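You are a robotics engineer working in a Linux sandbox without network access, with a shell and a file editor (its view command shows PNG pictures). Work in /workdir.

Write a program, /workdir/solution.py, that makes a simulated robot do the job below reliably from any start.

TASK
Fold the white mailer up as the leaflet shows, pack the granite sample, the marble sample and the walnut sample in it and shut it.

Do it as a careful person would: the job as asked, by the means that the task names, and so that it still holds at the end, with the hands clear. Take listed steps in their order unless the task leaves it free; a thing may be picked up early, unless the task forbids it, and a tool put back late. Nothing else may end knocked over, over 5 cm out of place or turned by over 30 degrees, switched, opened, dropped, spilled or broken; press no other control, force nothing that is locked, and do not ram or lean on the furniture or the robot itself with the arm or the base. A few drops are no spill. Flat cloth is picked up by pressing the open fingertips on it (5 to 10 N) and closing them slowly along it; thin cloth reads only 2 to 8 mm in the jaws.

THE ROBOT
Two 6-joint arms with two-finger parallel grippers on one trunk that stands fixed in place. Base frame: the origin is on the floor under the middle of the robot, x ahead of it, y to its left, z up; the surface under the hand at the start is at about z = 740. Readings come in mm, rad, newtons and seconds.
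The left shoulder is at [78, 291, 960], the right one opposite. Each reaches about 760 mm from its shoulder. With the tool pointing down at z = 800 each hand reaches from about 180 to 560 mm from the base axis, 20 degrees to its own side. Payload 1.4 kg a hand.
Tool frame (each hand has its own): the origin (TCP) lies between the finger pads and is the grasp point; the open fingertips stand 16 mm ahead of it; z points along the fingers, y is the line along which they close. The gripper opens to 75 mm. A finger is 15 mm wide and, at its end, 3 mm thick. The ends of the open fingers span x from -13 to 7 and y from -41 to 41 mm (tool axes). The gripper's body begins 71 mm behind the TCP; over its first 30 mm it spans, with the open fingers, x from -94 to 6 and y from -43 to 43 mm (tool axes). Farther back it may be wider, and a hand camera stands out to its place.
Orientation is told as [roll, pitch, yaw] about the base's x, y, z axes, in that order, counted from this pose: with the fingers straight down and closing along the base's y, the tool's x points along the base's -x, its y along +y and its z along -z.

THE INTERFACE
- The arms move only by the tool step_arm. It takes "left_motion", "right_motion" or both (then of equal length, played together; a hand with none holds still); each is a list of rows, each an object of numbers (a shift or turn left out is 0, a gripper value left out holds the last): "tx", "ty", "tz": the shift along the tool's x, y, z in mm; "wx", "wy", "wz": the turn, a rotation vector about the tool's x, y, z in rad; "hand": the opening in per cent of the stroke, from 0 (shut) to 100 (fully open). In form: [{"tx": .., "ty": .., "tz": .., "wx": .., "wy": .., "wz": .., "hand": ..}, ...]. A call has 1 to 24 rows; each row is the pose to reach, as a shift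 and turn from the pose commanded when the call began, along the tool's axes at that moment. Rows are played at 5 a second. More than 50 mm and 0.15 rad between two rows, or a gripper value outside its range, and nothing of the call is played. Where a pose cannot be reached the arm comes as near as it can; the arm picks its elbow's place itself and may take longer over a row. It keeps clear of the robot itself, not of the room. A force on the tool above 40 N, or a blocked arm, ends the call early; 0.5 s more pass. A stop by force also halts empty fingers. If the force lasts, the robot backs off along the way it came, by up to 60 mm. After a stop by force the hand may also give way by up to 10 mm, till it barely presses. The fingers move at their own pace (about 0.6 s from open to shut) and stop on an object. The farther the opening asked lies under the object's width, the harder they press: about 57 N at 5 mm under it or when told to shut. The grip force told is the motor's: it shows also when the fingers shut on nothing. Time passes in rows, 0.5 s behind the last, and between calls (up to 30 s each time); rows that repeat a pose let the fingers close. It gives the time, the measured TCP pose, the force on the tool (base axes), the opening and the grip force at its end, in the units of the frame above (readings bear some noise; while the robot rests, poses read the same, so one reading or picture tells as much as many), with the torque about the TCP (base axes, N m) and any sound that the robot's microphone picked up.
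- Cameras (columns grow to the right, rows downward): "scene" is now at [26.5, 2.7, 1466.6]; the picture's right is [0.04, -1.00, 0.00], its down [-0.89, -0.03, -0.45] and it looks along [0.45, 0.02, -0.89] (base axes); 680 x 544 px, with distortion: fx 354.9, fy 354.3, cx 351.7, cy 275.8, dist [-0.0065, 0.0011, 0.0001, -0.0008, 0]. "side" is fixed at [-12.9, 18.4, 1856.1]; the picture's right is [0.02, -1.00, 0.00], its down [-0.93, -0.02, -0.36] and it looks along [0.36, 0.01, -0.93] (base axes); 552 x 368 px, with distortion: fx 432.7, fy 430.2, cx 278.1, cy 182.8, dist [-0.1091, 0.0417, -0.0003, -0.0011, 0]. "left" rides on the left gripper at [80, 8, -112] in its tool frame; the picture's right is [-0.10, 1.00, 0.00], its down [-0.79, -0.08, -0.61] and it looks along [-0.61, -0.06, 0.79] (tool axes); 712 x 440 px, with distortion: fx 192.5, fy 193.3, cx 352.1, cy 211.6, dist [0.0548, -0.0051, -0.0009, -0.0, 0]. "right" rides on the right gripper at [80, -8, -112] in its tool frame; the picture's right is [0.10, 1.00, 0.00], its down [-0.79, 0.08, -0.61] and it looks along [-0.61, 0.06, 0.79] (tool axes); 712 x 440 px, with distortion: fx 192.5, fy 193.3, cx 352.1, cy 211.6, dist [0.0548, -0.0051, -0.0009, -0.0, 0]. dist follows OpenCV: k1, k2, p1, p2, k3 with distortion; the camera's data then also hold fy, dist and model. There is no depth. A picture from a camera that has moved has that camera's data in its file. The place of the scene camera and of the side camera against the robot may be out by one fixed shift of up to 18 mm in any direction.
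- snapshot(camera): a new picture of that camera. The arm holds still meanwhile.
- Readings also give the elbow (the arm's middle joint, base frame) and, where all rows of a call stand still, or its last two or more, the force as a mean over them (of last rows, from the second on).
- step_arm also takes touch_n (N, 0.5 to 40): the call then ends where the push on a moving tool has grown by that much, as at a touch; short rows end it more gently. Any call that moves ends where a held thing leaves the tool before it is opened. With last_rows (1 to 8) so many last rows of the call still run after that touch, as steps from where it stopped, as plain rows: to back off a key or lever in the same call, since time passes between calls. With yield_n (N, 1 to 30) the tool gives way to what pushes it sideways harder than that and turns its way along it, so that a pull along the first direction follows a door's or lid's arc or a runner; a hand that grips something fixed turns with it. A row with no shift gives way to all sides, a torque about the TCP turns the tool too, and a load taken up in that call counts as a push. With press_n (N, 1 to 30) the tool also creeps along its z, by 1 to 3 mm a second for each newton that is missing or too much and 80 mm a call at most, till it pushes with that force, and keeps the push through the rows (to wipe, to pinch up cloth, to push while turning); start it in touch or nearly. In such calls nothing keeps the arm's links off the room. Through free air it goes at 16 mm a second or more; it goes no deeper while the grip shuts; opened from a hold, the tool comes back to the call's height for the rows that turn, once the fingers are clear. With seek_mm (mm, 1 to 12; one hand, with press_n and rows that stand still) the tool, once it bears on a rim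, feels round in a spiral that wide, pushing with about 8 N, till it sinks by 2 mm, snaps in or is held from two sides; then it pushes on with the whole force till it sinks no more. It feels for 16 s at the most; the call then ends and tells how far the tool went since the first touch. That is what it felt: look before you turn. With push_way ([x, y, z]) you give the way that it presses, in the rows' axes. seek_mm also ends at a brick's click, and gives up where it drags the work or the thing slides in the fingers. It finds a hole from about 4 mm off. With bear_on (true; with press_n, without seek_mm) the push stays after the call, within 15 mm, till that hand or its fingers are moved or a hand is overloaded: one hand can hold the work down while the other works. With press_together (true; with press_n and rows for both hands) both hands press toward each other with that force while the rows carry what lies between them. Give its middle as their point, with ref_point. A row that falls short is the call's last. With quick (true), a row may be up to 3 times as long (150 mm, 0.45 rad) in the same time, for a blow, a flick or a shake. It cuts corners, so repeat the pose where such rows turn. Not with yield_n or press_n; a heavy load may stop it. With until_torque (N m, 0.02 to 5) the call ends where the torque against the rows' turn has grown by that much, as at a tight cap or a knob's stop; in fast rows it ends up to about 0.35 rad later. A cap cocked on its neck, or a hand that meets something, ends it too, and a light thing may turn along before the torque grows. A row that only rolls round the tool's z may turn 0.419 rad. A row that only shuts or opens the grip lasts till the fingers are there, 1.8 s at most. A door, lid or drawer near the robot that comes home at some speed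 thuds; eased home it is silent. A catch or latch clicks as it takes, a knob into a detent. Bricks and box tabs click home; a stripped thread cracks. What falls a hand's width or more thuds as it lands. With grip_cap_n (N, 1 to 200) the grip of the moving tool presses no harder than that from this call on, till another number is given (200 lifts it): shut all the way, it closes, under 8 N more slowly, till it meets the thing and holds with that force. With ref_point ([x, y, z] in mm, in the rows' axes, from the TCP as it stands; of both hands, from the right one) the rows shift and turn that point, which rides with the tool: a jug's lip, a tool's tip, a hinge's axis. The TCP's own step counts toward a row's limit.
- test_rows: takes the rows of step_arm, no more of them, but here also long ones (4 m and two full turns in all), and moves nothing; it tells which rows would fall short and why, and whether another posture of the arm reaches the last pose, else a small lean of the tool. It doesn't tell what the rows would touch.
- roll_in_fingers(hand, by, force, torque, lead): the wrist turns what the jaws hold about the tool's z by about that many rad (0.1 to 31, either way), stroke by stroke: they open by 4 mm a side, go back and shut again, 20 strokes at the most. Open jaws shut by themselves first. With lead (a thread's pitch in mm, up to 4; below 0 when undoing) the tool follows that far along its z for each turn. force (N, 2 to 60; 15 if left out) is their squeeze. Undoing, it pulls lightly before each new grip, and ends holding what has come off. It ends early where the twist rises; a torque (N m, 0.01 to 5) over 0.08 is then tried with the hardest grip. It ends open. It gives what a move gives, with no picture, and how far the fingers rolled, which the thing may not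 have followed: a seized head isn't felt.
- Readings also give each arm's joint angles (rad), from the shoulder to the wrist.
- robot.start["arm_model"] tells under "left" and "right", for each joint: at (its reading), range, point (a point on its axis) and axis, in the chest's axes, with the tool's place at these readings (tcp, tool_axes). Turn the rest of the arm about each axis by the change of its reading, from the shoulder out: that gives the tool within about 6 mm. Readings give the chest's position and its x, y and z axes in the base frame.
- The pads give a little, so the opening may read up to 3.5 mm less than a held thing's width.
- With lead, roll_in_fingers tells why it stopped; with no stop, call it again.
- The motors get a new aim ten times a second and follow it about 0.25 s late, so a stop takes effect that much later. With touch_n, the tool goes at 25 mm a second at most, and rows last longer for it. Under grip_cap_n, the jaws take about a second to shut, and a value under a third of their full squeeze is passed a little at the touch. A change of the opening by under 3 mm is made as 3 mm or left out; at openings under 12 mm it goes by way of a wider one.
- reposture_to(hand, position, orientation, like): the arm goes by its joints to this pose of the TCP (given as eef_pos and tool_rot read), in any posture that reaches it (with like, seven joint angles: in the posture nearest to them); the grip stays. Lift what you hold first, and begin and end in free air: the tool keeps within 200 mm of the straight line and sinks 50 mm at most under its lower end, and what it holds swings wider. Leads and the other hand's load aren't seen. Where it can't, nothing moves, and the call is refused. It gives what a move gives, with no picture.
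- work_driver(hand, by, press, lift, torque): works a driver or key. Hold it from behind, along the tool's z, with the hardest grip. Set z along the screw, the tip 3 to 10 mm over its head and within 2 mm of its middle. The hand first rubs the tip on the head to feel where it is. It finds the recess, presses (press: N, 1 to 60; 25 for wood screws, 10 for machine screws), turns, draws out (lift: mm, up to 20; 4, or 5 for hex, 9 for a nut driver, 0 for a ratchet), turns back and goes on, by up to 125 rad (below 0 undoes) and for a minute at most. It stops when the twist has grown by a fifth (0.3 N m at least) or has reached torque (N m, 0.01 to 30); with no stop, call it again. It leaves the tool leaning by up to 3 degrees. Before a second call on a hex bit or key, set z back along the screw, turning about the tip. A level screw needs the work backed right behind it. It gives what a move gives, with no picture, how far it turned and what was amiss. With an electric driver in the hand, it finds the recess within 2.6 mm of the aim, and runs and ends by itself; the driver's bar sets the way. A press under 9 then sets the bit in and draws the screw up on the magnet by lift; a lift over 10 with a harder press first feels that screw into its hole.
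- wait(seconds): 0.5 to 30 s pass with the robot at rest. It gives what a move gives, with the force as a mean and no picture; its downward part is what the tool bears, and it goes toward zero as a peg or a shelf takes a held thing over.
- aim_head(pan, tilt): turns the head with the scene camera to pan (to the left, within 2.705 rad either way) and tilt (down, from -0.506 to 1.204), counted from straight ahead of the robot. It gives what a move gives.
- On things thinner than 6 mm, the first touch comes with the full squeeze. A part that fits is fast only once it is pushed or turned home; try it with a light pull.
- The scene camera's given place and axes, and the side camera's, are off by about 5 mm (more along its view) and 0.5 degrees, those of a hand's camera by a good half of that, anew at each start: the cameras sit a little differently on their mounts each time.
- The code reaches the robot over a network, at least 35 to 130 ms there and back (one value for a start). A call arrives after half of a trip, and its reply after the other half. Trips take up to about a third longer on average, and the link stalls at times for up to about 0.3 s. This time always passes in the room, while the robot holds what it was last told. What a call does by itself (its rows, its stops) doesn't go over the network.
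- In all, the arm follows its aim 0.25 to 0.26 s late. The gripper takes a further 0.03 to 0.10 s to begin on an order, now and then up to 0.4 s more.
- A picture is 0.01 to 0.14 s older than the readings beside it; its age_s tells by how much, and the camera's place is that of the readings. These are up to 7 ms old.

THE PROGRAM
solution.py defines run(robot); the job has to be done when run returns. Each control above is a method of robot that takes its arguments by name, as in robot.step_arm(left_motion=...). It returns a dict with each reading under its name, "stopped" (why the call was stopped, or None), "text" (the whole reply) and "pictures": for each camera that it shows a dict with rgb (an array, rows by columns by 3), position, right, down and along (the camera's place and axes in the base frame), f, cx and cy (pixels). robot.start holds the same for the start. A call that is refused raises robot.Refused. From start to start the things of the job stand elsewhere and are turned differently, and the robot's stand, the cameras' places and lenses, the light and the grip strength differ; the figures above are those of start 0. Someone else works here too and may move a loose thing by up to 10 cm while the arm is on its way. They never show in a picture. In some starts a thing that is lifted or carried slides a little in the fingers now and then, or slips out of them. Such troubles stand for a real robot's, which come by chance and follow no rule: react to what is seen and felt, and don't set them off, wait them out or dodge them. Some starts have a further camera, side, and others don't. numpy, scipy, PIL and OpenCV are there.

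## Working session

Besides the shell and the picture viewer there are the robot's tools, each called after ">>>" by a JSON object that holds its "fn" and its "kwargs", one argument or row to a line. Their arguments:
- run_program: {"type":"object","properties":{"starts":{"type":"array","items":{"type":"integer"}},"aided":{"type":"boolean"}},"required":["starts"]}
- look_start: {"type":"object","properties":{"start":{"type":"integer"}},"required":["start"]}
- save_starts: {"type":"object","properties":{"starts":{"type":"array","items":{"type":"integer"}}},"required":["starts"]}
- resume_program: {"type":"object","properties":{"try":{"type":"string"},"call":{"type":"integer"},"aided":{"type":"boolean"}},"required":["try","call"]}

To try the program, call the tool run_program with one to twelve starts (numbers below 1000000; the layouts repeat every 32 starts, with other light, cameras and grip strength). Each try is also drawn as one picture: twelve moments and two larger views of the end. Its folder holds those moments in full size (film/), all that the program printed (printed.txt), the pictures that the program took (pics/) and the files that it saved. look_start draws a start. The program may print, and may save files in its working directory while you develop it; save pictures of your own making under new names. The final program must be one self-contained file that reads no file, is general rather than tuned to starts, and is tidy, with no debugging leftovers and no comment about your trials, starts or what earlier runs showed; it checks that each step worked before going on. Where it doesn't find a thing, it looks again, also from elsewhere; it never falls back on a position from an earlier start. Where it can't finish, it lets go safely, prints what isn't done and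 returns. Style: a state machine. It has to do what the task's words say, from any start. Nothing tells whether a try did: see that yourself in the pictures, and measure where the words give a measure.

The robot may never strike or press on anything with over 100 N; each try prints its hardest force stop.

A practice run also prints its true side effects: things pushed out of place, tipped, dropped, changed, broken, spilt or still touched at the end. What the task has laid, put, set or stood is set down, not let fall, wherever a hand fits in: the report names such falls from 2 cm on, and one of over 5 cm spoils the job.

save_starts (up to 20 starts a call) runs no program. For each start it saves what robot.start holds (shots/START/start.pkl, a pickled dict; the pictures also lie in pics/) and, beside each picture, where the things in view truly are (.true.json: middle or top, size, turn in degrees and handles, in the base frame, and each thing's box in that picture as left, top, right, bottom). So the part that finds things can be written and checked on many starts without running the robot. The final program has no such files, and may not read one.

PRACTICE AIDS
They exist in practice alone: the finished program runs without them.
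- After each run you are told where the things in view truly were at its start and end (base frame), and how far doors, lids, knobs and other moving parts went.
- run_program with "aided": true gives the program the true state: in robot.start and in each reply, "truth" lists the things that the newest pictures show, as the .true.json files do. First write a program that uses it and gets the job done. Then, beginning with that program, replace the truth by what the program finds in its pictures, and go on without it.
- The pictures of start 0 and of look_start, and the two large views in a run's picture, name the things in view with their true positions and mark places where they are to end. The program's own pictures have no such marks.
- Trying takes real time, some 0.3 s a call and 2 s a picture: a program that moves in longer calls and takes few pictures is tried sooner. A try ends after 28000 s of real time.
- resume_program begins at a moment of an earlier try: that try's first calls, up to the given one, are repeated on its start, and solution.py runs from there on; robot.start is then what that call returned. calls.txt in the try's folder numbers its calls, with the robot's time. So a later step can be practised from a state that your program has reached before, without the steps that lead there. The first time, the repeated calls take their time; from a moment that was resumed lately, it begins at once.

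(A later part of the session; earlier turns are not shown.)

```bash
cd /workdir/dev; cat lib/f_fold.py
```

```text
# ---------------------------------------------------------------- a hand at the mailer

# Ways for a hand's camera to face, in the hand's axes.
OUTWARD, FORWARD = (1, 0, 0), (0, -1, 0)
HOLDING = -0.36, 0.3, -1


class Hand:
    """An arm's steps and moves in the mailer's axes, with X counted toward the arm's own side."""

    def __init__(self, job, arm):
        self.job, self.rig, self.arm, self.end = job, job.rig, arm, arm.name + " "
        self.pinned = None

    @property
    def axes(self):
        return self.job.mailer.axes * [-self.arm.side, 1, 1]

    @property
    def other(self):
        return self.job.left if self is self.job.right else self.job.right

    @property
    def place(self):
        return (self.arm.pose().p - self.job.mailer.origin) @ self.axes

    def step(self, place, pointing, camera, grip=0.0, push=(0, 0, 0), mailer=None):
        mailer = mailer or self.job.mailer
        axes = mailer.axes * [-self.arm.side, 1, 1]
        turned = tool_axes(axes @ pointing, axes @ camera)
        return self.arm.leaned(Step(mailer.origin + axes @ place, turned, grip, axes @ push))

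    def move(self, steps, speed, brace=None, **options):
        """Moves through the steps; the other hand, which holds the mailer, can brace it with a sideways force."""
        holder = self.other.arm
        braced = [] if brace is None else [(holder, holder.aim._replace(push=holder.aim.push * EZ + self.axes @ brace))]
        self.rig.move((self.arm, steps), *braced, speed=speed, **options)

    def swing(self, steps):
        self.rig.swing((self.arm, steps))

    def settle(self, tolerance=0.8):
        self.rig.settle(self.arm, tolerance=tolerance)

    def aside(self):
        """The step beside the mailer from which the hand's camera sees all of it."""
        return self.step((235, -50, 130), (-0.3, 0.15, -1), (1, -0.7, 0), mailer=self.job.station)

    def pin(self, place, pointing, camera, force):
        """Holds the mailer down with the shut fingertips."""
        turned = tool_axes(pointing, camera)
        touch = vec(*place) + EZ * max(abs(turned[2, 0]) * 6, abs(turned[2, 1]) * 2)
        over = vec(place[0], place[1] - 20 * (pointing[1] > 0.25), max(80, place[2] + 50))
        round_lid = [self.step((170, -85, 115), pointing, (1, -0.3, 0)), self.step((30, -55, 95), pointing, camera)]
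        self.swing(round_lid * (pointing is HOLDING) + [self.step(over, pointing, camera)])
        self.job.confirm()
        self.move(self.step(touch + 6 * EZ, pointing, camera), 18)
        self.settle(1.5)
        self.pinned = self.step(touch - 2 * EZ, pointing, camera)
        self.move([self.pinned, self.pinned._replace(push=-force * EZ)], 4)
        self.job.confirm(self.other.arm)

    def press(self, force):
        self.move(self.pinned._replace(push=-force * EZ), 4)

    def hover(self):
        """Lifts the holding fingertips just clear, where they still keep the mailer from rising."""
        self.move([self.pinned, lifted(self.pinned, 6)], 4)

    def unpin(self, shift):
        free = self.arm.aim._replace(push=np.zeros(3))
        away = self.arm.leaned(free._replace(p=free.p + self.axes @ shift))
        self.pinned = None
        self.move([free, lifted(free, 8), away], 15)

    def hold(self, place, force):
        """Holds the mailer down inside its walls, clear of the upright lid."""
        self.pin(place, HOLDING, OUTWARD, force)

    def leave(self):
        self.unpin((10, -30, 85))
        self.move(self.step((170, -85, 115), HOLDING, (1, -0.3, 0)), 25)
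        self.swing(self.aside())


class Flap:
    """A flap that swings up from the bench, with the pad of one open finger at its free edge."""

    def __init__(self, hand, crease, outward, camera, pointing=None):
        self.hand, self.crease, self.outward, self.camera = hand, vec(*crease, 0), vec(*outward, 0), camera
        self.pointing = -0.19 * self.outward - EZ if pointing is None else pointing
        closing = tool_axes(self.pointing, camera)[:, 1]
        self.offset = -14 * closing * np.sign(closing @ self.outward)

    def step(self, radius, angle, rise=0.0, inward=0.0, lift=0.0, behind=0.0):
        """The pad at a radius and angle from the crease, pushing toward the crease and round it."""
        along, normal = self.outward * cosd(angle) + EZ * sind(angle), EZ * cosd(angle) - self.outward * sind(angle)
        place = self.crease + along * radius - normal * behind + EZ * rise + self.offset
        return self.hand.step(place, self.pointing, self.camera, 28, normal * lift - along * inward)

    def pad(self):
        return self.hand.place - self.offset - self.crease

    def angle(self):
        return math.degrees(math.atan2(self.pad()[2], self.pad() @ self.outward))

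    def engage(self, radius, force, rise=0.0):
        """Slides the pad along the bench against the edge and pushes on it. Gives the height of the bench."""
        hand, outside, first = self.hand, radius + 6, 7 if force > 10 else force
        hand.swing(self.step(outside, 0, 60))
        hand.move(self.step(outside, 0, 8 + rise), 15)
        hand.settle()
        hand.move([self.step(outside, 0, rise), self.step(outside, 0, rise, lift=-7)], 3)
        height = self.pad()[2]
        lead = [self.step(outside, 0, height, first / 2, -4 - 0.6 * first)]
        for push in sorted({first, force}):
            hand.move(lead + [self.step(radius - 4, 0, height, push, -4 - 0.9 * push)], 3,
                      brace=self.outward * 0.6 * push)
            hand.move([self.step(radius - 4, 0, height, push, -push * share) for share in (0.9, 0.6, 0.3, 0)], 3)
            lead = []
        return height

    def scoop(self, radius, force, lift, top, curl=0.0):
        """Raises the edge by the pad's friction, far enough for it to stay off the bench. False if it slipped."""
        height = self.engage(radius, force)
        self.hand.move([self.step(radius - 4 - curl * (angle / top) ** 2.5, angle, height, force,
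                                  lift * min(1, angle / 18)) for angle in np.linspace(0, top, 7)], 3)
        self.hand.rig.wait(4)
        held = np.linalg.norm(self.pad()) > radius - curl - 25
        down = [self.step(radius - 2, 0.6 * top, 0, 0.6 * force, lift / 2), self.step(radius + 3, top / 2),
                self.step(radius + 15, top / 2)]
        self.hand.move((down if held else []) + [self.step(radius + 15, top / 2, 50)], 10, brace=np.zeros(3))
        return held


# ---------------------------------------------------------------- folding the tray

# Folded card springs back by some 40 per cent, so each crease is first bent well past its place.

EAR_WANTED = 90


def flatten(hand, step, angle, goal):
    """Presses a wall on, harder each time, till it lies at the goal angle, and keeps it there."""
    aim, force = goal - 3, 7
    for _ in range(6):
        hand.move(step(aim, force), 6)
        missing = goal - angle()
        if missing < 1.2:
            break
        aim, force = min(aim + 0.55 * missing, goal + 10), min(force + 0.6 * missing, 20)
    hand.rig.wait(7)


def fold_front_wall(job, again):
    worker, holder = job.right, job.left
    holder.pin((10, 18, 3), (-0.6, -0.1, -1), (0.7, -1, 0), 22)
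    if job.fold("front") < 4:
        if not Flap(worker, (33, -61.5), (0, -1), OUTWARD, (0.03, 0.19, -1)).scoop(63.2, 13 + min(again, 3), 4, 24):
            raise Trouble("the front wall slipped off the finger")
        job.expect({"front": 7})
        job.confirm(worker.arm)
    flap, start = Flap(worker, (80, -61.5), (0, -1), OUTWARD, (-0.3, 0.25, -1)), job.fold("front")
    if start < 18:
        height = flap.engage(62, 7, 2)
        worker.move([flap.step(59, angle, height, 7, min(5, angle / 3)) for angle in (0, 5, 10, 15, 22, 30)], 4)
    else:
        worker.swing(flap.step(76, start - 10, 40))
        worker.move([flap.step(76, start - 10, 2), flap.step(55, start - 6, 2)], 8)
    worker.move([flap.step(radius, angle, 2, inward, lift, behind) for radius, angle, inward, lift, behind
                 in ((58, 45, 5, 5, 0), (56, 60, 2, 4.5, 0), (53, 75, 0, 4, 2), (50, 90, 0, 4, 2))
                 if angle > min(start, 89)], 6)

    def over(angle, force):
        return flap.step(50, angle, 2, 0, force, 2)

    worker.move([over(angle, 4) for angle in (105, 120, 135, 145)], 6, brace=-EY)
    flatten(worker, over, flap.angle, 155 + 3 * min(again, 2))
    worker.move([over(angle, 0) for angle in (145, 120, 100, 84)] + [flap.step(70, 84), flap.step(100, 84)], 12)
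    job.expect({"front": 92, "left front ear": -30, "right front ear": -30})
    worker.swing(worker.aside())
    holder.unpin((20, 0, 90))
    holder.swing(holder.aside())


def wing_grip(hand, reach, fold, grip, back=0.0, lift=0.0):
    """The fingers astride the right wing, which stands at that fold while the back wall stands at its own."""
    raised, crease, outward = turn(EX, back), vec(0, 61.5, 1.5), vec(cosd(fold), 0, sind(fold))
    twist = 0.36 * back
    place = raised @ (vec(97, 198, 1.5) + outward * reach - crease) + crease
    return hand.step(place, raised @ (-outward * cosd(twist) + EY * (0.05 - sind(twist))),
                     raised @ (outward * sind(twist) - EY * cosd(twist)), grip, raised @ EZ * lift)


def raise_wing(job):
    """Bends the right wing up from the bench and brings the open fingers round it."""
    worker = job.right

    def spatula(X, Z, push=(0, 0, 0)):
        place = vec(X, 198, Z) + 20 * vec(-sind(26), 0, cosd(26))
        return worker.step(place, (-cosd(26), 0.05, -sind(26)), FORWARD, 40, push)

    if job.fold("right wing") > 25:
        worker.swing(wing_grip(worker, 105, 36, 34))
        worker.move(wing_grip(worker, 44, 36, 34), 10)
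        return
    for force in (8, 10):
        if job.fold("right wing") < 7:
            Flap(worker, (97, 195), (1, 0), FORWARD).scoop(55, force, 3, 42)
            job.look([doubt("right wing", 0, 35)], [worker.arm])
    if job.fold("right wing") < 5:
        raise Trouble("the wing slipped off the finger")
    worker.swing(spatula(175, 50))
    worker.move(spatula(165, 9), 12)
    worker.settle()
    worker.move([spatula(162, 3, (0, 0, -1.5)), spatula(140, 3, (-1, 0, -1.5))], 5)
    worker.move([spatula(97 + 43 * cosd(angle), 3 + 43 * sind(angle), 2.5 * vec(-sind(angle), 0, cosd(angle)))
                 for angle in (10, 25, 40, 55, 62)], 6)
    job.rig.wait(5)
    worker.move(wing_grip(worker, 44, 50, 34), 8)
    job.expect({"right wing": 33})


def lift_lid(job, again):
    """Starts the back wall's fold, with the lid's right wing for a handle."""
    worker, holder = job.right, job.left
    holder.pin((45, 185, 3), (-0.3, 0.3, -1), (1, -0.7, 0), 20)
    raise_wing(job)
    worker.move([wing_grip(worker, 44, 32, 24), wing_grip(worker, 24, 32, 16)], 7)
    holder.unpin((0, -45, 70))
    holder.pin((10, -12, 3), (-0.5, 0.05, -1), OUTWARD, 20)
    worker.move([wing_grip(worker, 24, 32, 0)] * 3, 25, grip_cap_n=6 + 3 * min(again, 2))
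    worker.move([wing_grip(worker, 24, 32 - back / 6, 0, back, min(3, back / 5)) for back in (7, 15, 30)], 6)
    worker.move([wing_grip(worker, 24, 32 - back / 6, 0, back, 2) for back in (45, 60, 75, 88)], 9)
    job.rig.wait(4)
    worker.move([wing_grip(worker, 24, 17, 0, back) for back in (75, 60, 50)] + [wing_grip(worker, 24, 17, 30, 50)] * 2
                + [wing_grip(worker, 85, 17, 30, 50)], 14, grip_cap_n=200)
    job.expect({"back": 47, "right wing": 28})
    holder.unpin((60, 0, 90))
    job.rig.swing((holder.arm, holder.aside()), (worker.arm, worker.aside()))


def fold_back_wall(job, again):
    """Pushes the lid over from behind, then slides down to the back wall and presses that."""
    worker, holder, level, steep = job.right, job.left, (-1, 0.15, -0.62), (-0.6, 0, -1)

    def behind(X, radius, angle, force=0.0, gap=8, pointing=level):
        along, normal = vec(0, cosd(angle), sind(angle)), vec(0, -sind(angle), cosd(angle))
        return worker.step(vec(X, 61.5, 1.5) + along * radius - normal * gap, pointing, FORWARD, 0, normal * force)

    def angle_now():
        _, Y, Z = worker.place - (0, 61.5, 1.5)
        return math.degrees(math.atan2(Z, Y) + math.asin(6 / math.hypot(Y, Z)))

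    holder.pin((166, -25, 3), (-0.7, 0, -1), FORWARD, 24)
    start = max(min(job.fold("back") - 21, 60), 10)
    worker.swing(behind(190, 160, start))
    worker.move(behind(80, 160, start), 25)
    worker.move([behind(80, 162, angle, 1.6 * np.clip((angle - 40) / 50, 0, 1))
                 for angle in (27, 42, 60, 75, 90, 105, 120) if angle > start], 10)
    worker.move([behind(78, 130, 130, 1.8, 8, (-0.8, 0.05, -0.8)), behind(75, 85, 132, 2.8, 7, steep),
                 behind(72, 50, 135, 4, 7, steep), behind(72, 50, 145, 4, 6, steep)], 8)
    flatten(worker, lambda angle, force: behind(72, 50, angle, force, 6, steep), angle_now, 155 + 3 * min(again, 2))
    worker.move([behind(72, 50, 145, 0, 7, steep), behind(72, 50, 132, 0, 7, steep), behind(75, 85, 130, 0, 8, steep),
                 behind(78, 130, 128, 0, 8, (-0.8, 0.05, -0.8))]
                + [behind(80, 162, angle) for angle in (120, 100, 85, 75)] + [behind(200, 150, 75)], 14)
    job.expect({"back": 91, "left back ear": -25, "right back ear": -25})
    worker.swing(worker.aside())
    holder.unpin((40, 0, 100))
    holder.swing(holder.aside())


def ear_pose(yaw, roll=0.0):
    return vec(-cosd(yaw), sind(yaw), -1.1), vec(-sind(yaw + roll), -cosd(yaw + roll), 0)


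def start_front_ear(hand):
    """Swings a front ear part way, straddled and pushed low down, so that its wall stays where it is."""
    def straddle(angle, grip, gap=0.0, force=0.0, Z=14):
        along, normal = vec(cosd(angle), sind(angle), 0), vec(-sind(angle), cosd(angle), 0)
        roll = min(angle, angle / 2)
        turned = tool_axes(-0.35 * along + (0.16 + (angle - roll) / 150) * normal - EZ, (cosd(roll), sind(roll), 0))
        closing = turned[:, 1] * np.sign(turned[:, 1] @ normal)
        place = vec(105, -61.5, Z) + along * 46 - normal * (1.5 + gap + 6 * sind(angle - roll)) + closing * grip / 2
        return hand.step(place, turned[:, 2], turned[:, 0], grip, normal * force)

    hand.swing(straddle(-22, 64, 31, Z=85))
    hand.move(straddle(-22, 64, 31), 15)
    hand.move([straddle(-18, 40, 10), straddle(-8, 30, 0, 1.5)]
              + [straddle(angle, 30, 0, 2.5) for angle in (10, 25, 40, 55)], 8)
    hand.rig.wait(3)
    hand.move([straddle(40, 30, 6), straddle(28, 36, 16), straddle(28, 36, 16, Z=80)], 14)


def fold_ear(hand, wall, peak):
    way = -1 if wall == "front" else 1

    def behind(angle, gap=0.0, force=0.0, reach=44, rise=0):
        up, inward = vec(0, way * cosd(88), sind(88)), vec(0, -way * sind(88), cosd(88))
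        along, normal = EX * cosd(angle) + inward * sind(angle), inward * cosd(angle) - EX * sind(angle)
        yaws, roll = ([-15, 5, 28], 0) if wall == "front" else ([-5, 8, 38], 25)
        pose = ear_pose(np.interp(angle, [0, 60, 150], yaws), np.interp(angle, [90, 150], [0, roll]))
        gap += 1.5 + np.abs(normal @ tool_axes(*pose)) @ [6, 2, 0]
        place = vec(105, way * 61.5, 1.5 + rise) + up * 15 + along * reach - normal * gap
        return hand.step(place, *pose, 0, normal * force)

    if wall == "front":
        if hand.job.fold(hand.end + "front ear") < 20:
            start_front_ear(hand)
        hand.swing(behind(0, 18, reach=80, rise=50))
        hand.move([behind(0, 18, reach=72), behind(0, 16, reach=46)], 15)
        hand.move([behind(angle, 0, 2) for angle in (15, 30, 45, 60)], 8)
    else:
        hand.swing(hand.step((165, 122, 85), *ear_pose(-10)))
        hand.move(hand.step((126, 122, 16), *ear_pose(-10)), 15)
        hand.move([hand.step(place, *ear_pose(-10)) for place in ((136, 104, 16), (146, 84, 16))]
                  + [behind(angle, 0, 2.5 * min(1, (angle + 20) / 30)) for angle in (0, 15, 30, 45, 60)], 8)
    hand.move([behind(angle, 0, 2) for angle in (75, 90, 105, 120, 132, 143, peak)], 8)
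    hand.rig.wait(6)
    hand.move([behind(angle) for angle in (140, 125, 105, 88)] + [behind(75, 10), behind(70, 45, rise=40)], 14)
    hand.job.expect({f"{hand.end}{wall} ear": 90, wall: 82})


def fold_ears(worker, again):
    job, holder = worker.job, worker.other
    holder.hold((30, -12, 3), 22)
    for wall in ("front", "back"):
        if job.fold(f"{worker.end}{wall} ear") < EAR_WANTED:
            fold_ear(worker, wall, 155 + 4 * min(again, 2))
    worker.swing(worker.aside())
    holder.leave()


def square_walls(job, again):
    """Pushes the front and back walls upright, where folding the ears has left them leaning out."""
    worker, holder, extra = job.right, job.left, 2 * min(again, 2)
    holder.hold((30, -12, 3), 22)
    pose = (-0.7, 0.2, -1), (1, -0.7, 0)
    worker.swing(worker.step((95, -105, 100), *pose))
    worker.move([worker.step((85, -105, 42), *pose), worker.step((85, -64 + extra, 42), *pose, 0, (0, 2.5, 0))], 10)
    job.rig.wait(2)
    worker.move([worker.step(place, *pose) for place in ((85, -100, 42), (190, -100, 110))], 15)
    pose = (-1, 0.15, -0.62), FORWARD
    worker.swing(worker.step((220, 40, 150), *pose))
    worker.move([worker.step((X, 150, 150), *pose) for X in (200, 80)], 25)
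    worker.move(worker.step((80, 62 - 2 * extra, 150), *pose), 12)
    job.rig.wait(2)
    worker.move([worker.step((X, 120, 150), *pose) for X in (80, 200)], 15)
    job.expect({"front": 91, "back": 90})
    worker.swing(worker.aside())
    holder.leave()


def side_folds(end, *angles):
    return dict(zip((end + "outer", end + "top", end + "inner"), angles))


def locked_folds(end):
    return side_folds(end, 90, 90, 90) | {end + "front ear": 90, end + "back ear": 90}


def side_done(job, end):
    """Both tabs were heard to click home; or the wall has been pressed home three times and is seen to stay."""
    standing = all(job.fold(name) > 70 for name in locked_folds(end))
    return job.clicks[end + "side"] > 1 or job.tries[end + "side"] > 2 and standing


def side_step(hand, X, Z, pitch, grip=0.0, push=(0, 0, 0)):
    """The upper fingertip at a place by the side wall, with the fingers pointing in and down by the pitch."""
    place = vec(X, -12, Z) - vec(-sind(pitch), 0, cosd(pitch)) * grip / 2
    return hand.step(place, (-cosd(pitch), 0.5 * sind(pitch) ** 2, -sind(pitch)), FORWARD, grip, push)


def rolling(hand, angle, pitch, grip, force):
    """The upper fingertip on the side wall's inner half, which has come over by that angle."""
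    top = min(angle - 10, 88)
    return side_step(hand, 108.3 - 6.7 * sind(top) - 47 * sind(angle) + 3 * cosd(angle),
                     64.5 + 6.7 * cosd(top) + 47 * cosd(angle) + 3 * sind(angle), pitch, grip,
                     -force * vec(cosd(angle), 0, sind(angle)))


def raise_flat_side(worker):
    """Lifts a side wall's strip by its far end and sweeps it up and over the ears."""
    job = worker.job

    def raising(angle, pitch=35, grip=0):
        return side_step(worker, 108.3 + 108 * cosd(angle) + 2 * sind(angle), 1.5 + 108 * sind(angle) - 2 * cosd(angle),
                         pitch, grip, 1.5 * vec(-sind(angle), 0, cosd(angle)))

    for force in (5, 6.5):
        if job.fold(worker.end + "top") < 9:
            Flap(worker, (108.3, -10), (1, 0), FORWARD).scoop(133, force, 1.2, 38, 15)
            job.look([doubt(worker.end + "top", 0, 45)], [worker.arm])
    if job.fold(worker.end + "top") < 7:
        raise Trouble("the side wall slipped off the finger")
    worker.swing(side_step(worker, 265, 60, 35))
    worker.move([side_step(worker, X, 6, 35) for X in (255, 226)], 10)
    worker.move([raising(10), raising(20), raising(35), raising(50, 38, 20), raising(65, 48, 50), raising(80, 60, 75),
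                 raising(95, 72, 75), raising(108, 84, 75)], 9)
    worker.move([rolling(worker, 55, 88, 75, 3)] + [rolling(worker, angle, 90, 75, 3) for angle in (70, 85, 100)]
                + [rolling(worker, 115, 90, 72, 2.5)], 6)


def raise_curled_side(worker):
    """Stands up a side wall that has sprung back: the lower finger pushes it, the upper one reaches over it."""
    def pushing(X, Z, pitch=45, grip=75, force=0.0):
        return side_step(worker, X - grip * sind(pitch), Z + grip * cosd(pitch), pitch, grip, (-force, 0, 0))

    worker.swing(pushing(215, 60))
    worker.move([pushing(195, 22), pushing(150, 22)], 12)
    worker.move([pushing(128, 36, force=2), pushing(113, 50, force=3), pushing(112, 52, 70, 70, 2),
                 rolling(worker, 115, 90, 56, 2.5)], 6)


def lock_side(worker):
    """Pinches the double wall, draws its inner half down till the tabs click into the floor, and presses them home."""
    def upright(X, Z, grip, outward=0.0, down=0.0):
        return worker.step((X, -12, Z), (0, 0.5, -1), FORWARD, grip, (outward, 0, -down))

    worker.move([upright(109.8 - grip / 2, Z, grip) for Z, grip in ((22, 34), (12, 36), (10, 36))], 4)
    worker.settle()
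    worker.move([upright(109.8 - grip / 2, Z, grip) for Z, grip in ((10.5, 28), (11, 20), (12, 14))], 4)
    for force in (4, 6, 3, 5):
        worker.move([upright(105.3, 13, 5)] * 4, 4, grip_cap_n=30)
        if worker.rig.clicks > 1:
            break
        worker.other.press(10)
        worker.move([upright(105.3, 13, 5, force)] * 2 + [upright(107, 13, 13, force), upright(108, 12, 16, force),
                                                          upright(108, 8, 16, force, force)], 2, grip_cap_n=6)
        worker.move([upright(105.3, 8, 16), upright(105.3, 13, 16)], 3)
    worker.move([upright(105.3, Z, grip) for Z, grip in ((12, 14), (12, 24), (30, 36), (90, 36))]
                + [upright(105, Z, 0) for Z in (90, 77)], 10, grip_cap_n=200)
    worker.settle()
    worker.move([upright(104.5, Z, 0, 0, force) for Z, force in ((68, 3), (67, 22), (67, 22), (68, 0), (100, 0))], 4)


def roll_side(worker, again):
    """Stands a side wall up, rolls its inner half over the ears and locks it."""
    job, holder, end = worker.job, worker.other, worker.end
    job.finished.discard("square walls")
    holder.hold((50, -15, 3), 22)
    if job.fold(end + "top") + job.fold(end + "inner") < 60:
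        raise_flat_side(worker)
    else:
        raise_curled_side(worker)
    worker.move([rolling(worker, 125, 90, 56, 2), rolling(worker, 140, 90, 42, 1), rolling(worker, 155, 90, 31, 0)], 5)
    holder.hover()
    lock_side(worker)
    job.expect(locked_folds(end) | {"front": 90, "back": 90})
    worker.swing(worker.aside())
    holder.leave()


def flatten_wing(job, again):
    """Bends the right wing back, out of the right side wall's way."""
    worker, holder = job.right, job.left

    def before(angle, force=0.0, gap=0, reach=38, Z=104):
        along, normal = vec(cosd(angle), -sind(angle), 0), vec(sind(angle), cosd(angle), 0)
        yaw = np.interp(angle, [-45, 40], [35, 60])
        return worker.step(vec(97, 61.5, Z) + along * reach - normal * (4 + gap), (-cosd(yaw), sind(yaw), -0.75),
                           (cosd(yaw), -sind(yaw), 0), 0, normal * force)

    holder.hold((12, -15, 3), 25)
    worker.swing(before(45, 0, 25, 80, 130))
    worker.move(before(45, 0, 12), 15)
    worker.move([before(30, 1), before(10, 3), before(-10, 4), before(-30, 4), before(-50 - 8 * min(again, 1), 4)], 7)
    job.rig.wait(5)
    worker.move([before(-25), before(0), before(15, 0, 15), before(15, 0, 25, 90, 120)], 14)
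    job.expect({"right wing": -3})
    worker.swing(worker.aside())
    holder.leave()


# ---------------------------------------------------------------- folding the lid

def middle_of_load(hand):
    """A place on the packed sample that lies nearest to the middle of the box."""
    places = [place * [-hand.arm.side, 1, 1] for place in hand.job.packed.values()]
    return min(places, key=lambda place: abs(place[0] - 10)) + (4, -20, 18)


def fold_tuck_flap(job, again):
    """Pinches the tuck flap from the side and rolls it over; the lid gives way backward meanwhile."""
    worker, holder, rest = job.right, job.left, job.fold("tuck")

    def astride(fold, lid, grip=0, away=0):
        along = vec(0, -sind(lid + fold), cosd(lid + fold))
        place = vec(68, 61.5 - 120 * sind(lid), 64.5 + 120 * cosd(lid)) + along * 22 + vec(1, -0.15, -0.1) * away
        return worker.step(place, -EX * cosd(28) - along * sind(28), -along, grip)

    holder.hold(middle_of_load(holder), 25)
    rest, lid = max(rest, 0), np.clip(job.fold("back") + job.fold("lid") - 90, -10, 5)
    worker.swing(astride(rest, lid, 50, 100))
    worker.move(astride(rest, lid, 50), 15)
    worker.move([astride(rest, lid)] * 3, 25, grip_cap_n=200)
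    worker.move([astride(fold, -0.27 * fold) for fold in (15, 30, 45, 60, 75, 90, 100, 112 + 5 * min(again, 1))
                 if fold > rest], 8)
    job.rig.wait(5)
    worker.move([astride(90, -20), astride(68, -8)], 12)
    worker.move([astride(64, -4), astride(64, -4, 30), astride(64, -4, 30), astride(64, -4, 30, 100)], 14)
    job.expect({"tuck": 62, "lid": -5})
    worker.swing(worker.aside())
    holder.leave()


def fold_wing(worker, again):
    job, holder = worker.job, worker.other

    def behind(angle, force=0.0, gap=0, reach=36):
        along, normal = vec(cosd(angle), -sind(angle), 0), vec(-sind(angle), -cosd(angle), 0)
        yaw = np.interp(angle, [0, 90, 168], [0, 15, 48])
        pointing, camera = vec(-cosd(yaw), sind(yaw), -math.tan(math.pi / 6)), vec(-sind(yaw), -cosd(yaw), 0)
        place = vec(97, 61.5, 104) + along * reach - normal * (1.5 + gap + 6 * abs(camera @ normal))
        return worker.step(place, pointing, camera, 0, normal * force)

    holder.hold(middle_of_load(holder), 25)
    worker.swing(behind(0, 0, 34, 110))
    worker.move([behind(0, 0, 26), behind(0, 0, 10)], 15)
    worker.move([behind(0, 2), behind(15, 4.5), behind(30, 5), behind(45, 4)], 6)
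    worker.move([behind(angle, 3.5) for angle in (60, 75, 90, 105, 120, 135, 150, 160, 172 + 5 * min(again, 2))], 8)
    job.rig.wait(7)
    worker.move([behind(angle) for angle in (150, 130, 110, 95)] + [behind(90, 0, 60)], 14)
    job.expect({worker.end + "wing": 94, "lid": -9})
    worker.swing(worker.aside())
    holder.leave()


def shut_lid(job, again):
    """Tips the lid forward, takes lid and tuck flap between the fingers and steers the flap behind the front wall."""
    worker, holder = job.right, job.left

    def behind(lid, force=0.0, gap=0, X=40):
        along, normal = vec(0, -sind(lid), cosd(lid)), vec(0, cosd(lid), sind(lid))
        place = vec(X, 61.5, 64.5) + along * 104 + normal * (8 + gap)
        return worker.step(place, (-1, 0.15, -0.62), FORWARD, 0, -normal * force)

    def astride(lid, tuck, reach=28, away=0, slack=0, effort=1):
        lean, flap = np.interp(lid, [35, 70], [12, 38]), lid + tuck
        crease, along = vec(-10, 61.5 - 120 * sind(lid), 64.5 + 120 * cosd(lid)), vec(0, -sind(flap), cosd(flap))
        flap_normal, lid_normal, closing = (vec(0, cosd(angle), sind(angle)) for angle in (flap, lid, lean))
        pointing = unit(vec(-0.4, sind(lean), -cosd(lean)))
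        grip = (reach * sind(tuck) + 1.5 - 1.5 * cosd(tuck)) / cosd(lid - lean)
        place = crease + along * reach + 1.5 * flap_normal + closing * grip / 2 - pointing * away
        push = -effort * (flap_normal * np.clip((tuck - 66) / 7, 0, 6) + 2 * lid_normal)
        return worker.step(place, pointing, OUTWARD, grip + slack, push)

    def on_top(lid, force):
        place = vec(-10, 61.5 - 100 * sind(lid), 67 + 100 * cosd(lid)) - 30 * vec(0, cosd(30), sind(30))
        return worker.step(place, (-0.4, sind(30), -cosd(30)), OUTWARD, 60, -force * EZ)

    holder.pin((105, -15, 66), (-0.65, 0.1, -1), FORWARD, 22)
    if job.fold("lid") < 25:
        start = min(job.fold("back") + job.fold("lid") - 94, -12)
        worker.swing(behind(start, 0, 15, 200))
        worker.move(behind(start, 0, 15), 25)
        worker.move([behind(0, 1), behind(15, 3), behind(30, 3), behind(45, 2.5), behind(65, 2.5)], 10)
        job.rig.wait(4)
        worker.move([behind(50), behind(30), behind(25, 0, 20)], 14)
        job.expect({"lid": 35})
        worker.move(astride(36, 70, 28, 50, 24, 0), 25)
    else:
        worker.swing([worker.step((150, -60, 200), (-0.4, 0.2, -1), OUTWARD), astride(36, 70, 28, 50, 24, 0)])
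    job.confirm(worker.arm)
    worker.move([astride(36, 70, 28, 0, 24, 0), astride(38, 85, 28, 0, 14), astride(42, 100, 28, 0, 6),
                 astride(48, 110), astride(54, 114), astride(60, 114), astride(66, 112), astride(73, 106, 24)], 6)
    worker.move([on_top(76, 2), on_top(82, 4), on_top(90, 8), on_top(90, 16), on_top(90, 16)], 5)
    job.rig.wait(5)
    worker.move([on_top(90, 0), on_top(40, 0)], 8)
    job.expect({"lid": 90, "tuck": 88, "left wing": 91, "right wing": 91})
    worker.swing(worker.aside())
    holder.unpin((20, 0, 50))
    holder.swing(holder.aside())
```

```bash
cd /workdir/dev; cat lib/b_rig.py lib/x_dev.py; cat res.py mk.sh; ls /workdir /workdir/tries 2>/dev/null | head -120
```

```text
# ---------------------------------------------------------------- motion

class Trouble(Exception):
    """A step of the job did not work."""


class Rig:
    """Both arms, moved through true fingertip poses."""

    def __init__(self, robot):
        self.robot = robot
        self.carrying, self.clicks = False, 0
        self.head_terms = np.zeros(6)
        self.left, self.right = self.arms = Arm("left"), Arm("right")
        self.take(robot.start)
        for arm in self.arms:
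            arm.resync()
            arm.adrift = False

    def take(self, reply):
        self.reply = reply
        for arm in self.arms:
            arm.take(reply)

    def other(self, arm):
        return self.left if arm is self.right else self.right

    def move(self, *jobs, speed=25.0, **options):
        """Moves arms along straight lines through their steps, at so many mm a row. False if it was stopped."""
        plans = []
        for arm, way in jobs:
            at, steps = arm.aim, []
            for step in way if isinstance(way, list) else [way]:
                count = max(np.linalg.norm(step.p - at.p) / speed, np.linalg.norm(rotvec(at.R.T @ step.R)) / 0.11,
                            np.linalg.norm(step.push - at.push) / 5, 1)
                count = math.ceil(count - 1e-6)
                steps += [blend(at, step, i / count) for i in range(1, count + 1)]
                at = step
            plans.append((arm, [(step, arm.solve(step._replace(p=step.p + arm.trim))) for step in steps]))
        return self.play(plans, options)

    def swing(self, *jobs):
        """Moves arms by their joints through free air, each through its steps."""
        plans = []
        for arm, way in jobs:
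            arm.trim = np.zeros(3)
            at, rows = inverse(arm.side, *arm.command), []
            at = arm.joints if at is None else at
            for step in way if isinstance(way, list) else [way]:
                q = arm.solve(step)
                if q is None:
                    raise Trouble(f"the {arm.name} hand can't reach {step.p.round()}")
                count = math.ceil(max(np.abs(q - at)[:3].sum() / 0.1, np.abs(q - at).sum() / 0.2, 1))
                rows += [(step, kept_clear(arm.side, at + (q - at) * i / count)) for i in range(1, count)] + [(step, q)]
                at = q
            plans.append((arm, rows))
        return self.play(plans, {})

    def play(self, plans, options, resumes=3):
        """Plays rows of (step, joint angles), going on after card has slid off a finger or jolted the resting hand."""
        plans = [(arm, self.spaced(arm, rows)) for arm, rows in plans]
        length = max(len(rows) for _, rows in plans)
        holding = [(arm, arm.aim) for arm in self.arms if arm not in dict(plans)]
        plans = [(arm, rows + rows[-1:] * (length - len(rows))) for arm, rows in plans]
        for first in range(0, length, 24):
            motion = {}
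            for arm, rows in plans:
                p0, R0 = arm.command
                motion[arm.name + "_motion"] = [
                    dict(zip(("tx", "ty", "tz", "wx", "wy", "wz", "hand"),
                             map(float, (*R0.T @ (p - p0), *rotvec(R0.T @ R), np.clip(step.grip / 0.75, 0, 100)))))
                    for step, p, R in rows[first:first + 24]]
            self.take(self.robot.step_arm(**motion, **options))
            self.clicks += "".join(re.findall("heard:.*", self.reply["text"])).count("click")
            halted = self.reply["stopped"] or "short" in self.reply["text"]
            for arm, rows in plans:
                step, p, R = rows[first:first + 24][-1]
                arm.aim, arm.command = step, (p, R)
            for arm in self.arms if self.reply["stopped"] else dict(plans) if halted else ():
                arm.resync()
            harmless = ["held thing left"] + [arm.name + r" hand\): the force" for arm, aim in holding if aim.push.any()]
            lost = re.search(r"row (\d+).*(" + "|".join(harmless) + ")", self.reply["text"])
            if lost and resumes and not self.carrying:
                if holding:
                    self.move(*holding, speed=4)
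                done = min(first + int(lost[1]), length - 1)
                return self.play([(arm, [(step, inverse(arm.side, p, R)) for step, p, R in rows[done:]])
                                  for arm, rows in plans], options, resumes - 1)
            if halted and "touch_n" in options and self.reply["stopped"]:
                return False
            if halted:
                raise Trouble("a move ended early: " + str(self.reply["stopped"] or "out of reach"))
        return True

    @staticmethod
    def spaced(arm, rows):
        """TCP poses for the rows' joint angles, with more rows put in where one would be too long."""
        out, at = [], Step(*arm.command)
        for step, q in rows:
            if joint_room(q) < 0.004:
                raise Trouble(f"the {arm.name} hand can't reach {step.p.round()}")
            to = Step(*forward(arm.side, q)[:2])
            count = math.ceil(max(np.linalg.norm(to.p - at.p) / 45, np.linalg.norm(rotvec(at.R.T @ to.R)) / 0.14, 0.5))
            out += [(step, *blend(at, to, i / count)[:2]) for i in range(1, count + 1)]
            at = to
        return out

    def settle(self, *arms, tolerance=0.8, **pressing):
        """Takes out what the soft joints leave of the way: in free air, or along a top that is pressed on."""
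        for _ in range(3):
            errors = [(arm, (arm.aim.p - arm.pose().p) * [1, 1, not pressing]) for arm in arms]
            errors = [(arm, error) for arm, error in errors if np.linalg.norm(error) > tolerance]
            if not errors:
                return
            for arm, error in errors:
                arm.trim = np.clip(arm.trim + 0.9 * error, -8, 8)
            self.move(*[(arm, arm.aim) for arm in arms], **pressing)

    def anchor(self, *arms):
        """Makes the commanded poses known again, in free air."""
        for arm in arms:
            place, angles, joints = (self.reply[arm.name + key] for key in ("_eef_pos", "_tool_rot", "_joint angles"))
            arm.resync()
            with suppress(self.robot.Refused):
                self.take(self.robot.reposture_to(hand=arm.name, position=place, orientation=angles, like=joints))
                arm.adrift = False

    def picture(self, arm=None):
        camera = arm.name if arm else "scene"
        return Picture(self.robot.snapshot(camera=camera)["pictures"][camera], self, arm)

    def wait(self, seconds):
        self.take(self.robot.wait(seconds=seconds))


import base64, sys, pickle, time, zlib, traceback
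np.set_printoptions(precision=1,suppress=True,linewidth=200)
TN={'front wall':'front','back wall':'back','lid':'lid','tuck flap':'tuck'}
for e in('left ','right '): TN.update({e+'front ear':e+'front ear',e+'back ear':e+'back ear',e+'outer wall':e+'outer',e+'wall top':e+'top',e+'inner wall':e+'inner',e+'lid wing':e+'wing'})
def short(n): return ''.join(w[0] for w in n.split()) if ' ' in n else n
RESUME=None; STOP=None; PICS=[]; SAVES={}; D=type('D',(),dict(n=0,truth={},job=None,clock=0,t0=time.time()))
def say(*a):
    with open('log.txt','a') as f: print(f'[{D.n}]',*a,file=f)
class Proxy:
    def __init__(s,r,start): s.r=r; s.start=start; s.Refused=r.Refused
    def __getattr__(s,k):
        def call(**kw):
            D.n+=1; r=getattr(s.r,k)(**kw); D.clock=r.get('clock',D.clock)
            if k=='snapshot': D.truth.update({t['name']:t for t in r.get('truth') or []})
            else:
                extra=[l for l in r['text'].split('\n') if l.strip() and (':' not in l or not l.startswith(('left_','right_','left joints','right joints','clock','chest','head','stops so')))]
                if extra: say('   !',k,str(extra)[:230])
                TRACE.append((D.n,k,{x:r.get(x) for x in r if x.startswith(('left_','right_'))},[(a.aim,a.trim) for a in D.job.rig.arms]))
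                if PEEK and D.n>=PEEK[0] and k=='step_arm': peek(r)
            return r
        return call
TRACE=[]; PEEK=None
def peek(r):
    job=D.job; job.rig.take(r); D.truth={}; f=sys._getframe(); where=''
    while f:
        if f.f_code.co_name not in('peek','call','play','move','swing','<listcomp>') and not where: where=f'{f.f_code.co_name}:{f.f_lineno}'
        f=f.f_back
    for c in PEEK[1]: job.rig.picture(getattr(job.rig,c,None))
    h=getattr(job,PEEK[2]); T={TN[k[13:]]:t['now'] for k,t in D.truth.items() if k[13:] in TN}; c=D.truth.get('white mailer')
    say('     ',where,h.place,(h.arm.force@h.axes).round().astype(int),f'g{h.arm.gap:.0f}',*[f'{short(k)}={v:.0f}' for k,v in T.items() if short(k) in PEEK[3].split()],c['centre'][:2]+[c['yaw']] if c else '')
def plain(v):
    if isinstance(v,Mailer): return ('M',v.pose.tolist(),{k:float(x) for k,x in v.folds.items()})
    if isinstance(v,Step): return ('St',[plain(x) for x in v])
    if isinstance(v,Sample): return ('Sa',v.p.tolist(),float(v.yaw))
    if isinstance(v,np.ndarray): return ('A',v.tolist())
    if isinstance(v,dict): return {k:plain(x) for k,x in v.items()}
    if isinstance(v,(list,tuple)): return ('L',[plain(x) for x in v])
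    return v.item() if isinstance(v,np.generic) else v
def rich(v):
    if isinstance(v,dict): return {k:rich(x) for k,x in v.items()}
    if not isinstance(v,tuple): return v
    return {'M':lambda:Mailer(*v[1],v[2]),'St':lambda:Step(*map(rich,v[1])),'Sa':lambda:Sample(vec(*v[1]),v[2]),'A':lambda:np.array(v[1]),'L':lambda:[rich(x) for x in v[1]]}[v[0]]()
def state_of(job,bench=True):
    r=job.rig
    return plain(dict(mailer=job.mailer,station=job.station,samples=job.samples,packed=job.packed,clicks=dict(job.clicks),tries=dict(job.tries),finished=list(job.finished),head=r.head_terms,
        reply={k:v for k,v in r.reply.items() if k not in('pictures','truth')},arms=[dict(terms=a.terms,trim=a.trim,command=a.command,aim=a.aim) for a in r.arms],
        bench=(job.bench.front,np.minimum(job.bench.distances,250).astype(np.uint8).tobytes()) if job.bench and bench else None))
def restore(job,s):
    for k in('mailer','station','samples','packed'): setattr(job,k,s[k])
    job.clicks=Counter({k+'side'*k.endswith(' '):v for k,v in s.get('clicks',{}).items()}); job.tries=Counter(s['tries']); job.finished=set(s['finished']); job.rig.head_terms[:]=s['head']; job.rig.take(s['reply'])
    for a,d in zip(job.rig.arms,s['arms']): a.terms[:]=d['terms']; a.trim=d['trim']; a.command=tuple(d['command']); a.aim=d['aim']
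    if s['bench']: job.bench=Bench.__new__(Bench); job.bench.front=s['bench'][0]; job.bench.distances=np.frombuffer(s['bench'][1],np.uint8).reshape(len(MAP_X),-1).astype(np.float32)
def _picture(self,arm=None):
    cam=arm.name if arm else 'scene'; c=self.robot.snapshot(camera=cam)['pictures'][cam]; d=dict(c)
    d['png']=cv2.imencode('.jpg',d.pop('rgb')[:,:,::-1],[cv2.IMWRITE_JPEG_QUALITY,96,cv2.IMWRITE_JPEG_SAMPLING_FACTOR,cv2.IMWRITE_JPEG_SAMPLING_FACTOR_444])[1]
    PICS.append(dict(cam=cam,pic=d,n=D.n,state=state_of(D.job,False),truth=dict(D.truth))); return Picture(c,self,arm)
def report(job):
    m=job.mailer
    if m is None: return ''
    T={TN[k[13:]]:t['now'] for k,t in D.truth.items() if k[13:] in TN and 'now' in t}; c=D.truth.get('white mailer')
    s=f"{m.pose}"+(f"/{vec(*c['centre'][:2],c['yaw'])}" if c else '')
    for k,v in m.folds.items():
        t=T.get(k,v)
        if max(abs(v),abs(t))>3 and not(k.split()[-1] in('outer','top','inner','ear') and abs(v-90)<3.5 and abs(t-90)<3.5): s+=f' {short(k)}={v:.0f}'+(f'/{t:.0f}' if k in T else '')
    return s
def samples_text(job):
    s=''
    for k in SAMPLES:
        t=D.truth.get(k+' sample'); e=job.samples.get(k)
        s+=f' {k[:3]}='+(f'{vec(*e.p[:2],e.yaw).round()}' if e else f'in{job.packed[k][:2].round()}' if k in job.packed else '?')+(f"/{vec(*t['centre'],(t['yaw']+90)%180).round()}" if t else '')
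    return s
def save():
    pickle.dump(dict(pics=PICS,saves=SAVES,trace=[plain(t) for t in TRACE]),open('log.pkl','wb'))
def instrument():
    global perform,track,locate_sample
    Rig.picture=_picture; _perform,_track,_locate,_let=perform,track,locate_sample,Job.let_go
    def perform(job,name):
        SAVES[D.n]=name,state_of(job)
        if name==STOP: raise Trouble('STOP')
        say('>>>',name,job.tries[name] or '',f't={D.clock:.0f} real={time.time()-D.t0:.0f}')
        try: _perform(job,name)
        finally: save()
        say('   =',report(job),samples_text(job) if name.split()[0] in('find','clear','pack') else '')
    def track(pictures,mailer,doubts):
        old=mailer.changed(); share=_track(pictures,mailer,doubts); d=mailer.distance_from(old)
        if share<.8 or d>3: say(f'   track {len(pictures)} share {share:.2f} moved {d:.1f}',mailer.pose)
        return share
    def locate_sample(pictures,mailer,kind,near,reach=30):
        s,sure=_locate(pictures,mailer,kind,near,reach); t=D.truth.get(kind+' sample')
        if reach!=30: say('   locate',kind,vec(*s.p[:2],s.yaw),f'{sure:.2f}',vec(*t['centre'],(t['yaw']+90)%180) if t else '')
        return s,sure
    def let_go(job):
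        say('   TROUBLE',traceback.format_exc().strip().split('\n')[-1],[l.split(', in ')[-1]+l.split(',')[1][5:] for l in traceback.format_exc().split('\n') if ', in ' in l][2:5]); _let(job)
    Job.let_go=let_go
def run(robot):
    instrument(); name='survey'; s=None
    if RESUME: D.n,name,s=pickle.loads(zlib.decompress(base64.b64decode(RESUME))); s=rich(s)
    job=D.job=Job(Proxy(robot,s['reply'] if s else robot.start))
    if s: restore(job,s)
    try:
        if 'begin' in globals(): name=begin(job,name)
        while name and job.tries[name]<STATES[name].tries:
            perform(job,name); name=next_state(job,name)
    except (Trouble,robot.Refused) as t: say('END',t)
    except Exception: say(traceback.format_exc())
    SAVES[D.n]=name,state_of(job); save(); say('FINISHED' if not name else 'STOPPED at '+name,f't={D.clock:.0f} real={time.time()-D.t0:.0f}'); print('end',name,dict(job.tries-Counter(list(STATES))))
# res.py RUNDIR CALL [STOPSTATE] [extra.py]: dev build that resumes there
import sys,pickle,zlib,base64,os,glob
d=glob.glob(f'/workdir/runs/{sys.argv[1]}*')[0]; n=int(sys.argv[2]); name,s=pickle.load(open(d+'/log.pkl','rb'))['saves'][n]
open('/tmp/res_.py','w').write(f"RESUME={base64.b64encode(zlib.compress(pickle.dumps((n,name,s))))!r}\nSTOP={(sys.argv[3] if len(sys.argv)>3 else None)!r}\n")
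os.system('/workdir/dev/mk.sh /tmp/res_.py '+' '.join(sys.argv[4:])); print(os.path.basename(d),n,name)
#!/bin/bash
# mk.sh [extra files]: dev build; mk.sh final: the final program
cd /workdir/dev
if [ "$1" = final ]; then cat lib/[a-w]_*.py > ../solution.py; else cat lib/[a-w]_*.py lib/x_dev.py "$@" > ../solution.py; fi
python3 -m py_compile ../solution.py
/workdir:
__pycache__
dev
pics
runs
shots
solution.py
start0
view
```

```bash
cd /workdir; cat runs/064_start9/log.txt | tail -42 | cut -c1-230; echo; grep -v '^\[[0-9]*\]    track' runs/064_start10/log.txt | cut -c1-260 | tail -22
```

```text
[312]    = [390.2 -13.  -89.4]/[382. -14. -90.] front=92/94 back=40/-0 lfe=-40/-41 rfe=-41/-41 rw=27/28 
[312] >>> back wall  t=488 real=583
[337]    track 3 share 0.82 moved 3.0 [389.2 -15.7 -89.7]
[337]    = [389.2 -15.7 -89.7]/[381. -16. -90.] front=87/94 back=93/-0 lfe=-40/-41 lbe=-22/0 rfe=-40/-41 rbe=-23/-25 rw=27/27 
[337] >>> left ears  t=551 real=662
[368]    track 3 share 0.78 moved 8.1 [392.6 -17.3 -92. ]
[368]    = [392.6 -17.3 -92. ]/[386. -17. -92.] front=79/89 back=86/92 lfe=98/94 lbe=86/0 rfe=-39/-41 rbe=-25/-25 rw=28/27 
[368] >>> place mailer 2 t=633 real=763
[384]    track 3 share 0.28 moved 5.2 [382.3  -9.9 -87.7]
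[384]    track 3 share 0.63 moved 2.6 [368.4 -33.3 -81.9]
[384]    track 3 share 0.42 moved 4.7 [378.2 -31.3 -84.9]
[384]    track 3 share 0.31 moved 9.0 [385.4 -32.  -88.2]
[384]    = [368.4 -33.3 -81.9]/[362. -34. -82.] front=80/89 back=87/92 lfe=95/93 lbe=84/83 rfe=-40/-41 rbe=-24/-25 rw=28/27 
[384] >>> place mailer 3 t=656 real=787
[386]    track 1 share 0.59 moved 1.5 [368.2 -34.6 -81.8]
[400]    track 3 share 0.65 moved 9.1 [384.  -15.7 -88.3]
[400]    track 3 share 0.65 moved 4.9 [384.  -15.7 -88.3]
[400]    track 3 share 0.46 moved 15.8 [392.1 -15.7 -90.2]
[400]    track 3 share 0.65 moved 8.9 [384.  -15.7 -88.3]
[400]    = [384.  -15.7 -88.3]/[377. -16. -88.] front=80/89 back=86/92 lfe=94/93 lbe=85/83 rfe=-39/-41 rbe=-23/-15 rw=28/27 
[400] >>> right ears  t=676 real=809
[402]    track 1 share 0.65 moved 1.2 [384.7 -16.6 -88.3]
[406]    track 2 share 0.66 moved 0.7 [383.6 -15.4 -88.2]
[430]    = [384.7 -15.5 -88.4]/[377. -16. -88.] front=81/80 back=68/75 lfe=94/93 lbe=85/83 rfe=96/93 rbe=94/90 rw=34/34 
[430] >>> square walls  t=756 real=905
[452]    = [385.4 -16.1 -88.2]/[378. -17. -88.] front=91/81 back=91/70 lid=3/-1 lfe=96/93 lbe=87/83 rfe=98/93 rbe=96/90 rw=36/34 
[452] >>> left side  t=810 real=961
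[454]    track 1 share 0.96 moved 3.1 [386.3 -18.2 -88.7]
[505]    = [386.9 -15.4 -88. ]/[379. -16. -88.] front=89/91 back=86/92 lbe=85/83 lo=9/7 lt=19/76 li=20/31 rfe=97/93 rbe=96/90 rw=35/34 
[505] >>> left side 1 t=912 real=1082
[511]    track 2 share 0.79 moved 1.6 [387.9 -15.6 -88.3]
[540]    = [386.9 -15.3 -87.9]/[379. -16. -88.] front=90/91 back=86/85 lbe=86/83 lo=9/7 lt=20/73 li=20/29 rfe=97/93 rbe=95/90 rw=35/34 
[540] >>> left side 2 t=984 real=1160
[546]    track 2 share 0.79 moved 1.4 [388.1 -15.6 -88.1]
[575]    = [387.4 -13.4 -88.3]/[379. -14. -88.] front=90/91 back=86/85 lbe=86/83 lo=10/7 lt=20/73 li=19/29 rfe=97/93 rbe=95/90 rw=35/34 
[575] >>> left side 3 t=1057 real=1241
[581]    track 2 share 0.78 moved 0.9 [388.2 -13.5 -88.3]
[613]    = [387.6 -13.2 -88.3]/[380. -14. -88.] front=90/91 back=86/85 lfe=88/84 lbe=86/83 lo=9/7 lt=21/73 li=20/29 rfe=97/93 rbe=95/90 rw=34/34 
[613] >>> left side 4 t=1132 real=1326
[649]    track 3 share 0.86 moved 6.7 [387.9  -7.7 -88.9]
[649]    = [387.9  -7.7 -88.9]/[380.  -8. -89.] front=90/91 back=86/85 lfe=88/80 lbe=86/82 lo=10/7 lt=21/73 li=20/29 rfe=97/93 rbe=95/90 rw=35/34 
[649] STOPPED at left side t=1205 real=1409

[699]    locate walnut [389.  -62.1   4. ] 0.74 [401. -62. 752.   2.]
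[704]    = [386.9  -9.2 -89.6]/[396. -10. -89.] front=93/91 back=90/89 lt=90/86 rw=-5/-8  gra=in[-51.   4.]/[395.  40. 752.   1.] mar=in[0. 4.]/[399.  -9. 752. 178.] wal=in[51.  4.]/[401. -62. 752.   2.]
[704] >>> tuck flap  t=1193 real=1465
[725]    = [386.4 -10.8 -89.6]/[396. -10. -89.] front=93/91 back=90/89 lid=-8/-1 tuck=61/0 lt=90/86 rw=-6/-8 
[725] >>> left wing  t=1237 real=1529
[745]    = [386.5 -10.5 -89.8]/[396. -10. -89.] front=94/91 back=90/90 lid=-11/-8 tuck=63/0 lw=102/96 lt=90/86 rw=-7/-8 
[745] >>> right wing  t=1284 real=1592
[765]    = [386.   -9.4 -89.7]/[396. -10. -89.] front=93/91 back=88/89 lid=-8/-10 tuck=62/0 lw=102/96 lt=90/86 rw=98/95 
[765] >>> shut lid  t=1332 real=1655
[781]    ! step_arm ['stopped in row 24 (right hand): the held thing left the tool; the commanded pose is now the measured one']
[783]    ! step_arm ['stopped in row 1 (right hand): the held thing left the tool; the commanded pose is now the measured one']
[785]    ! step_arm ['stopped in row 1 (right hand): the held thing left the tool; the commanded pose is now the measured one']
[787]    ! step_arm ['stopped in row 1 (right hand): the held thing left the tool; the commanded pose is now the measured one']
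[789]    ! step_arm ['stopped in row 1 (right hand): the held thing left the tool; the commanded pose is now the measured one']
[791]    ! step_arm ['stopped in row 1 (right hand): the held thing left the tool; the commanded pose is now the measured one']
[793]    ! step_arm ['stopped in row 1 (right hand): the held thing left the tool; the commanded pose is now the measured one']
[795]    ! step_arm ['stopped in row 1 (right hand): the held thing left the tool; the commanded pose is now the measured one']
[796]    ! step_arm ['stopped in row 2 (right hand): the held thing left the tool; the commanded pose is now the measured one']
[810]    = [390.3  -9.5 -89.3]/[400.  -9. -89.] front=89/90 back=91/91 lid=53/92 tuck=93/61 lw=90/96 lt=90/95 li=90/85 rw=92/95 
[810] >>> shut lid 1 t=1418 real=1790
[830]    = [390.9 -10.2 -89.2]/[400.  -9. -89.] front=88/90 back=92/91 lid=86/92 tuck=87/88 lw=91/96 lt=90/94 li=90/85 rw=91/95 
[830] FINISHED t=1459 real=1852
```

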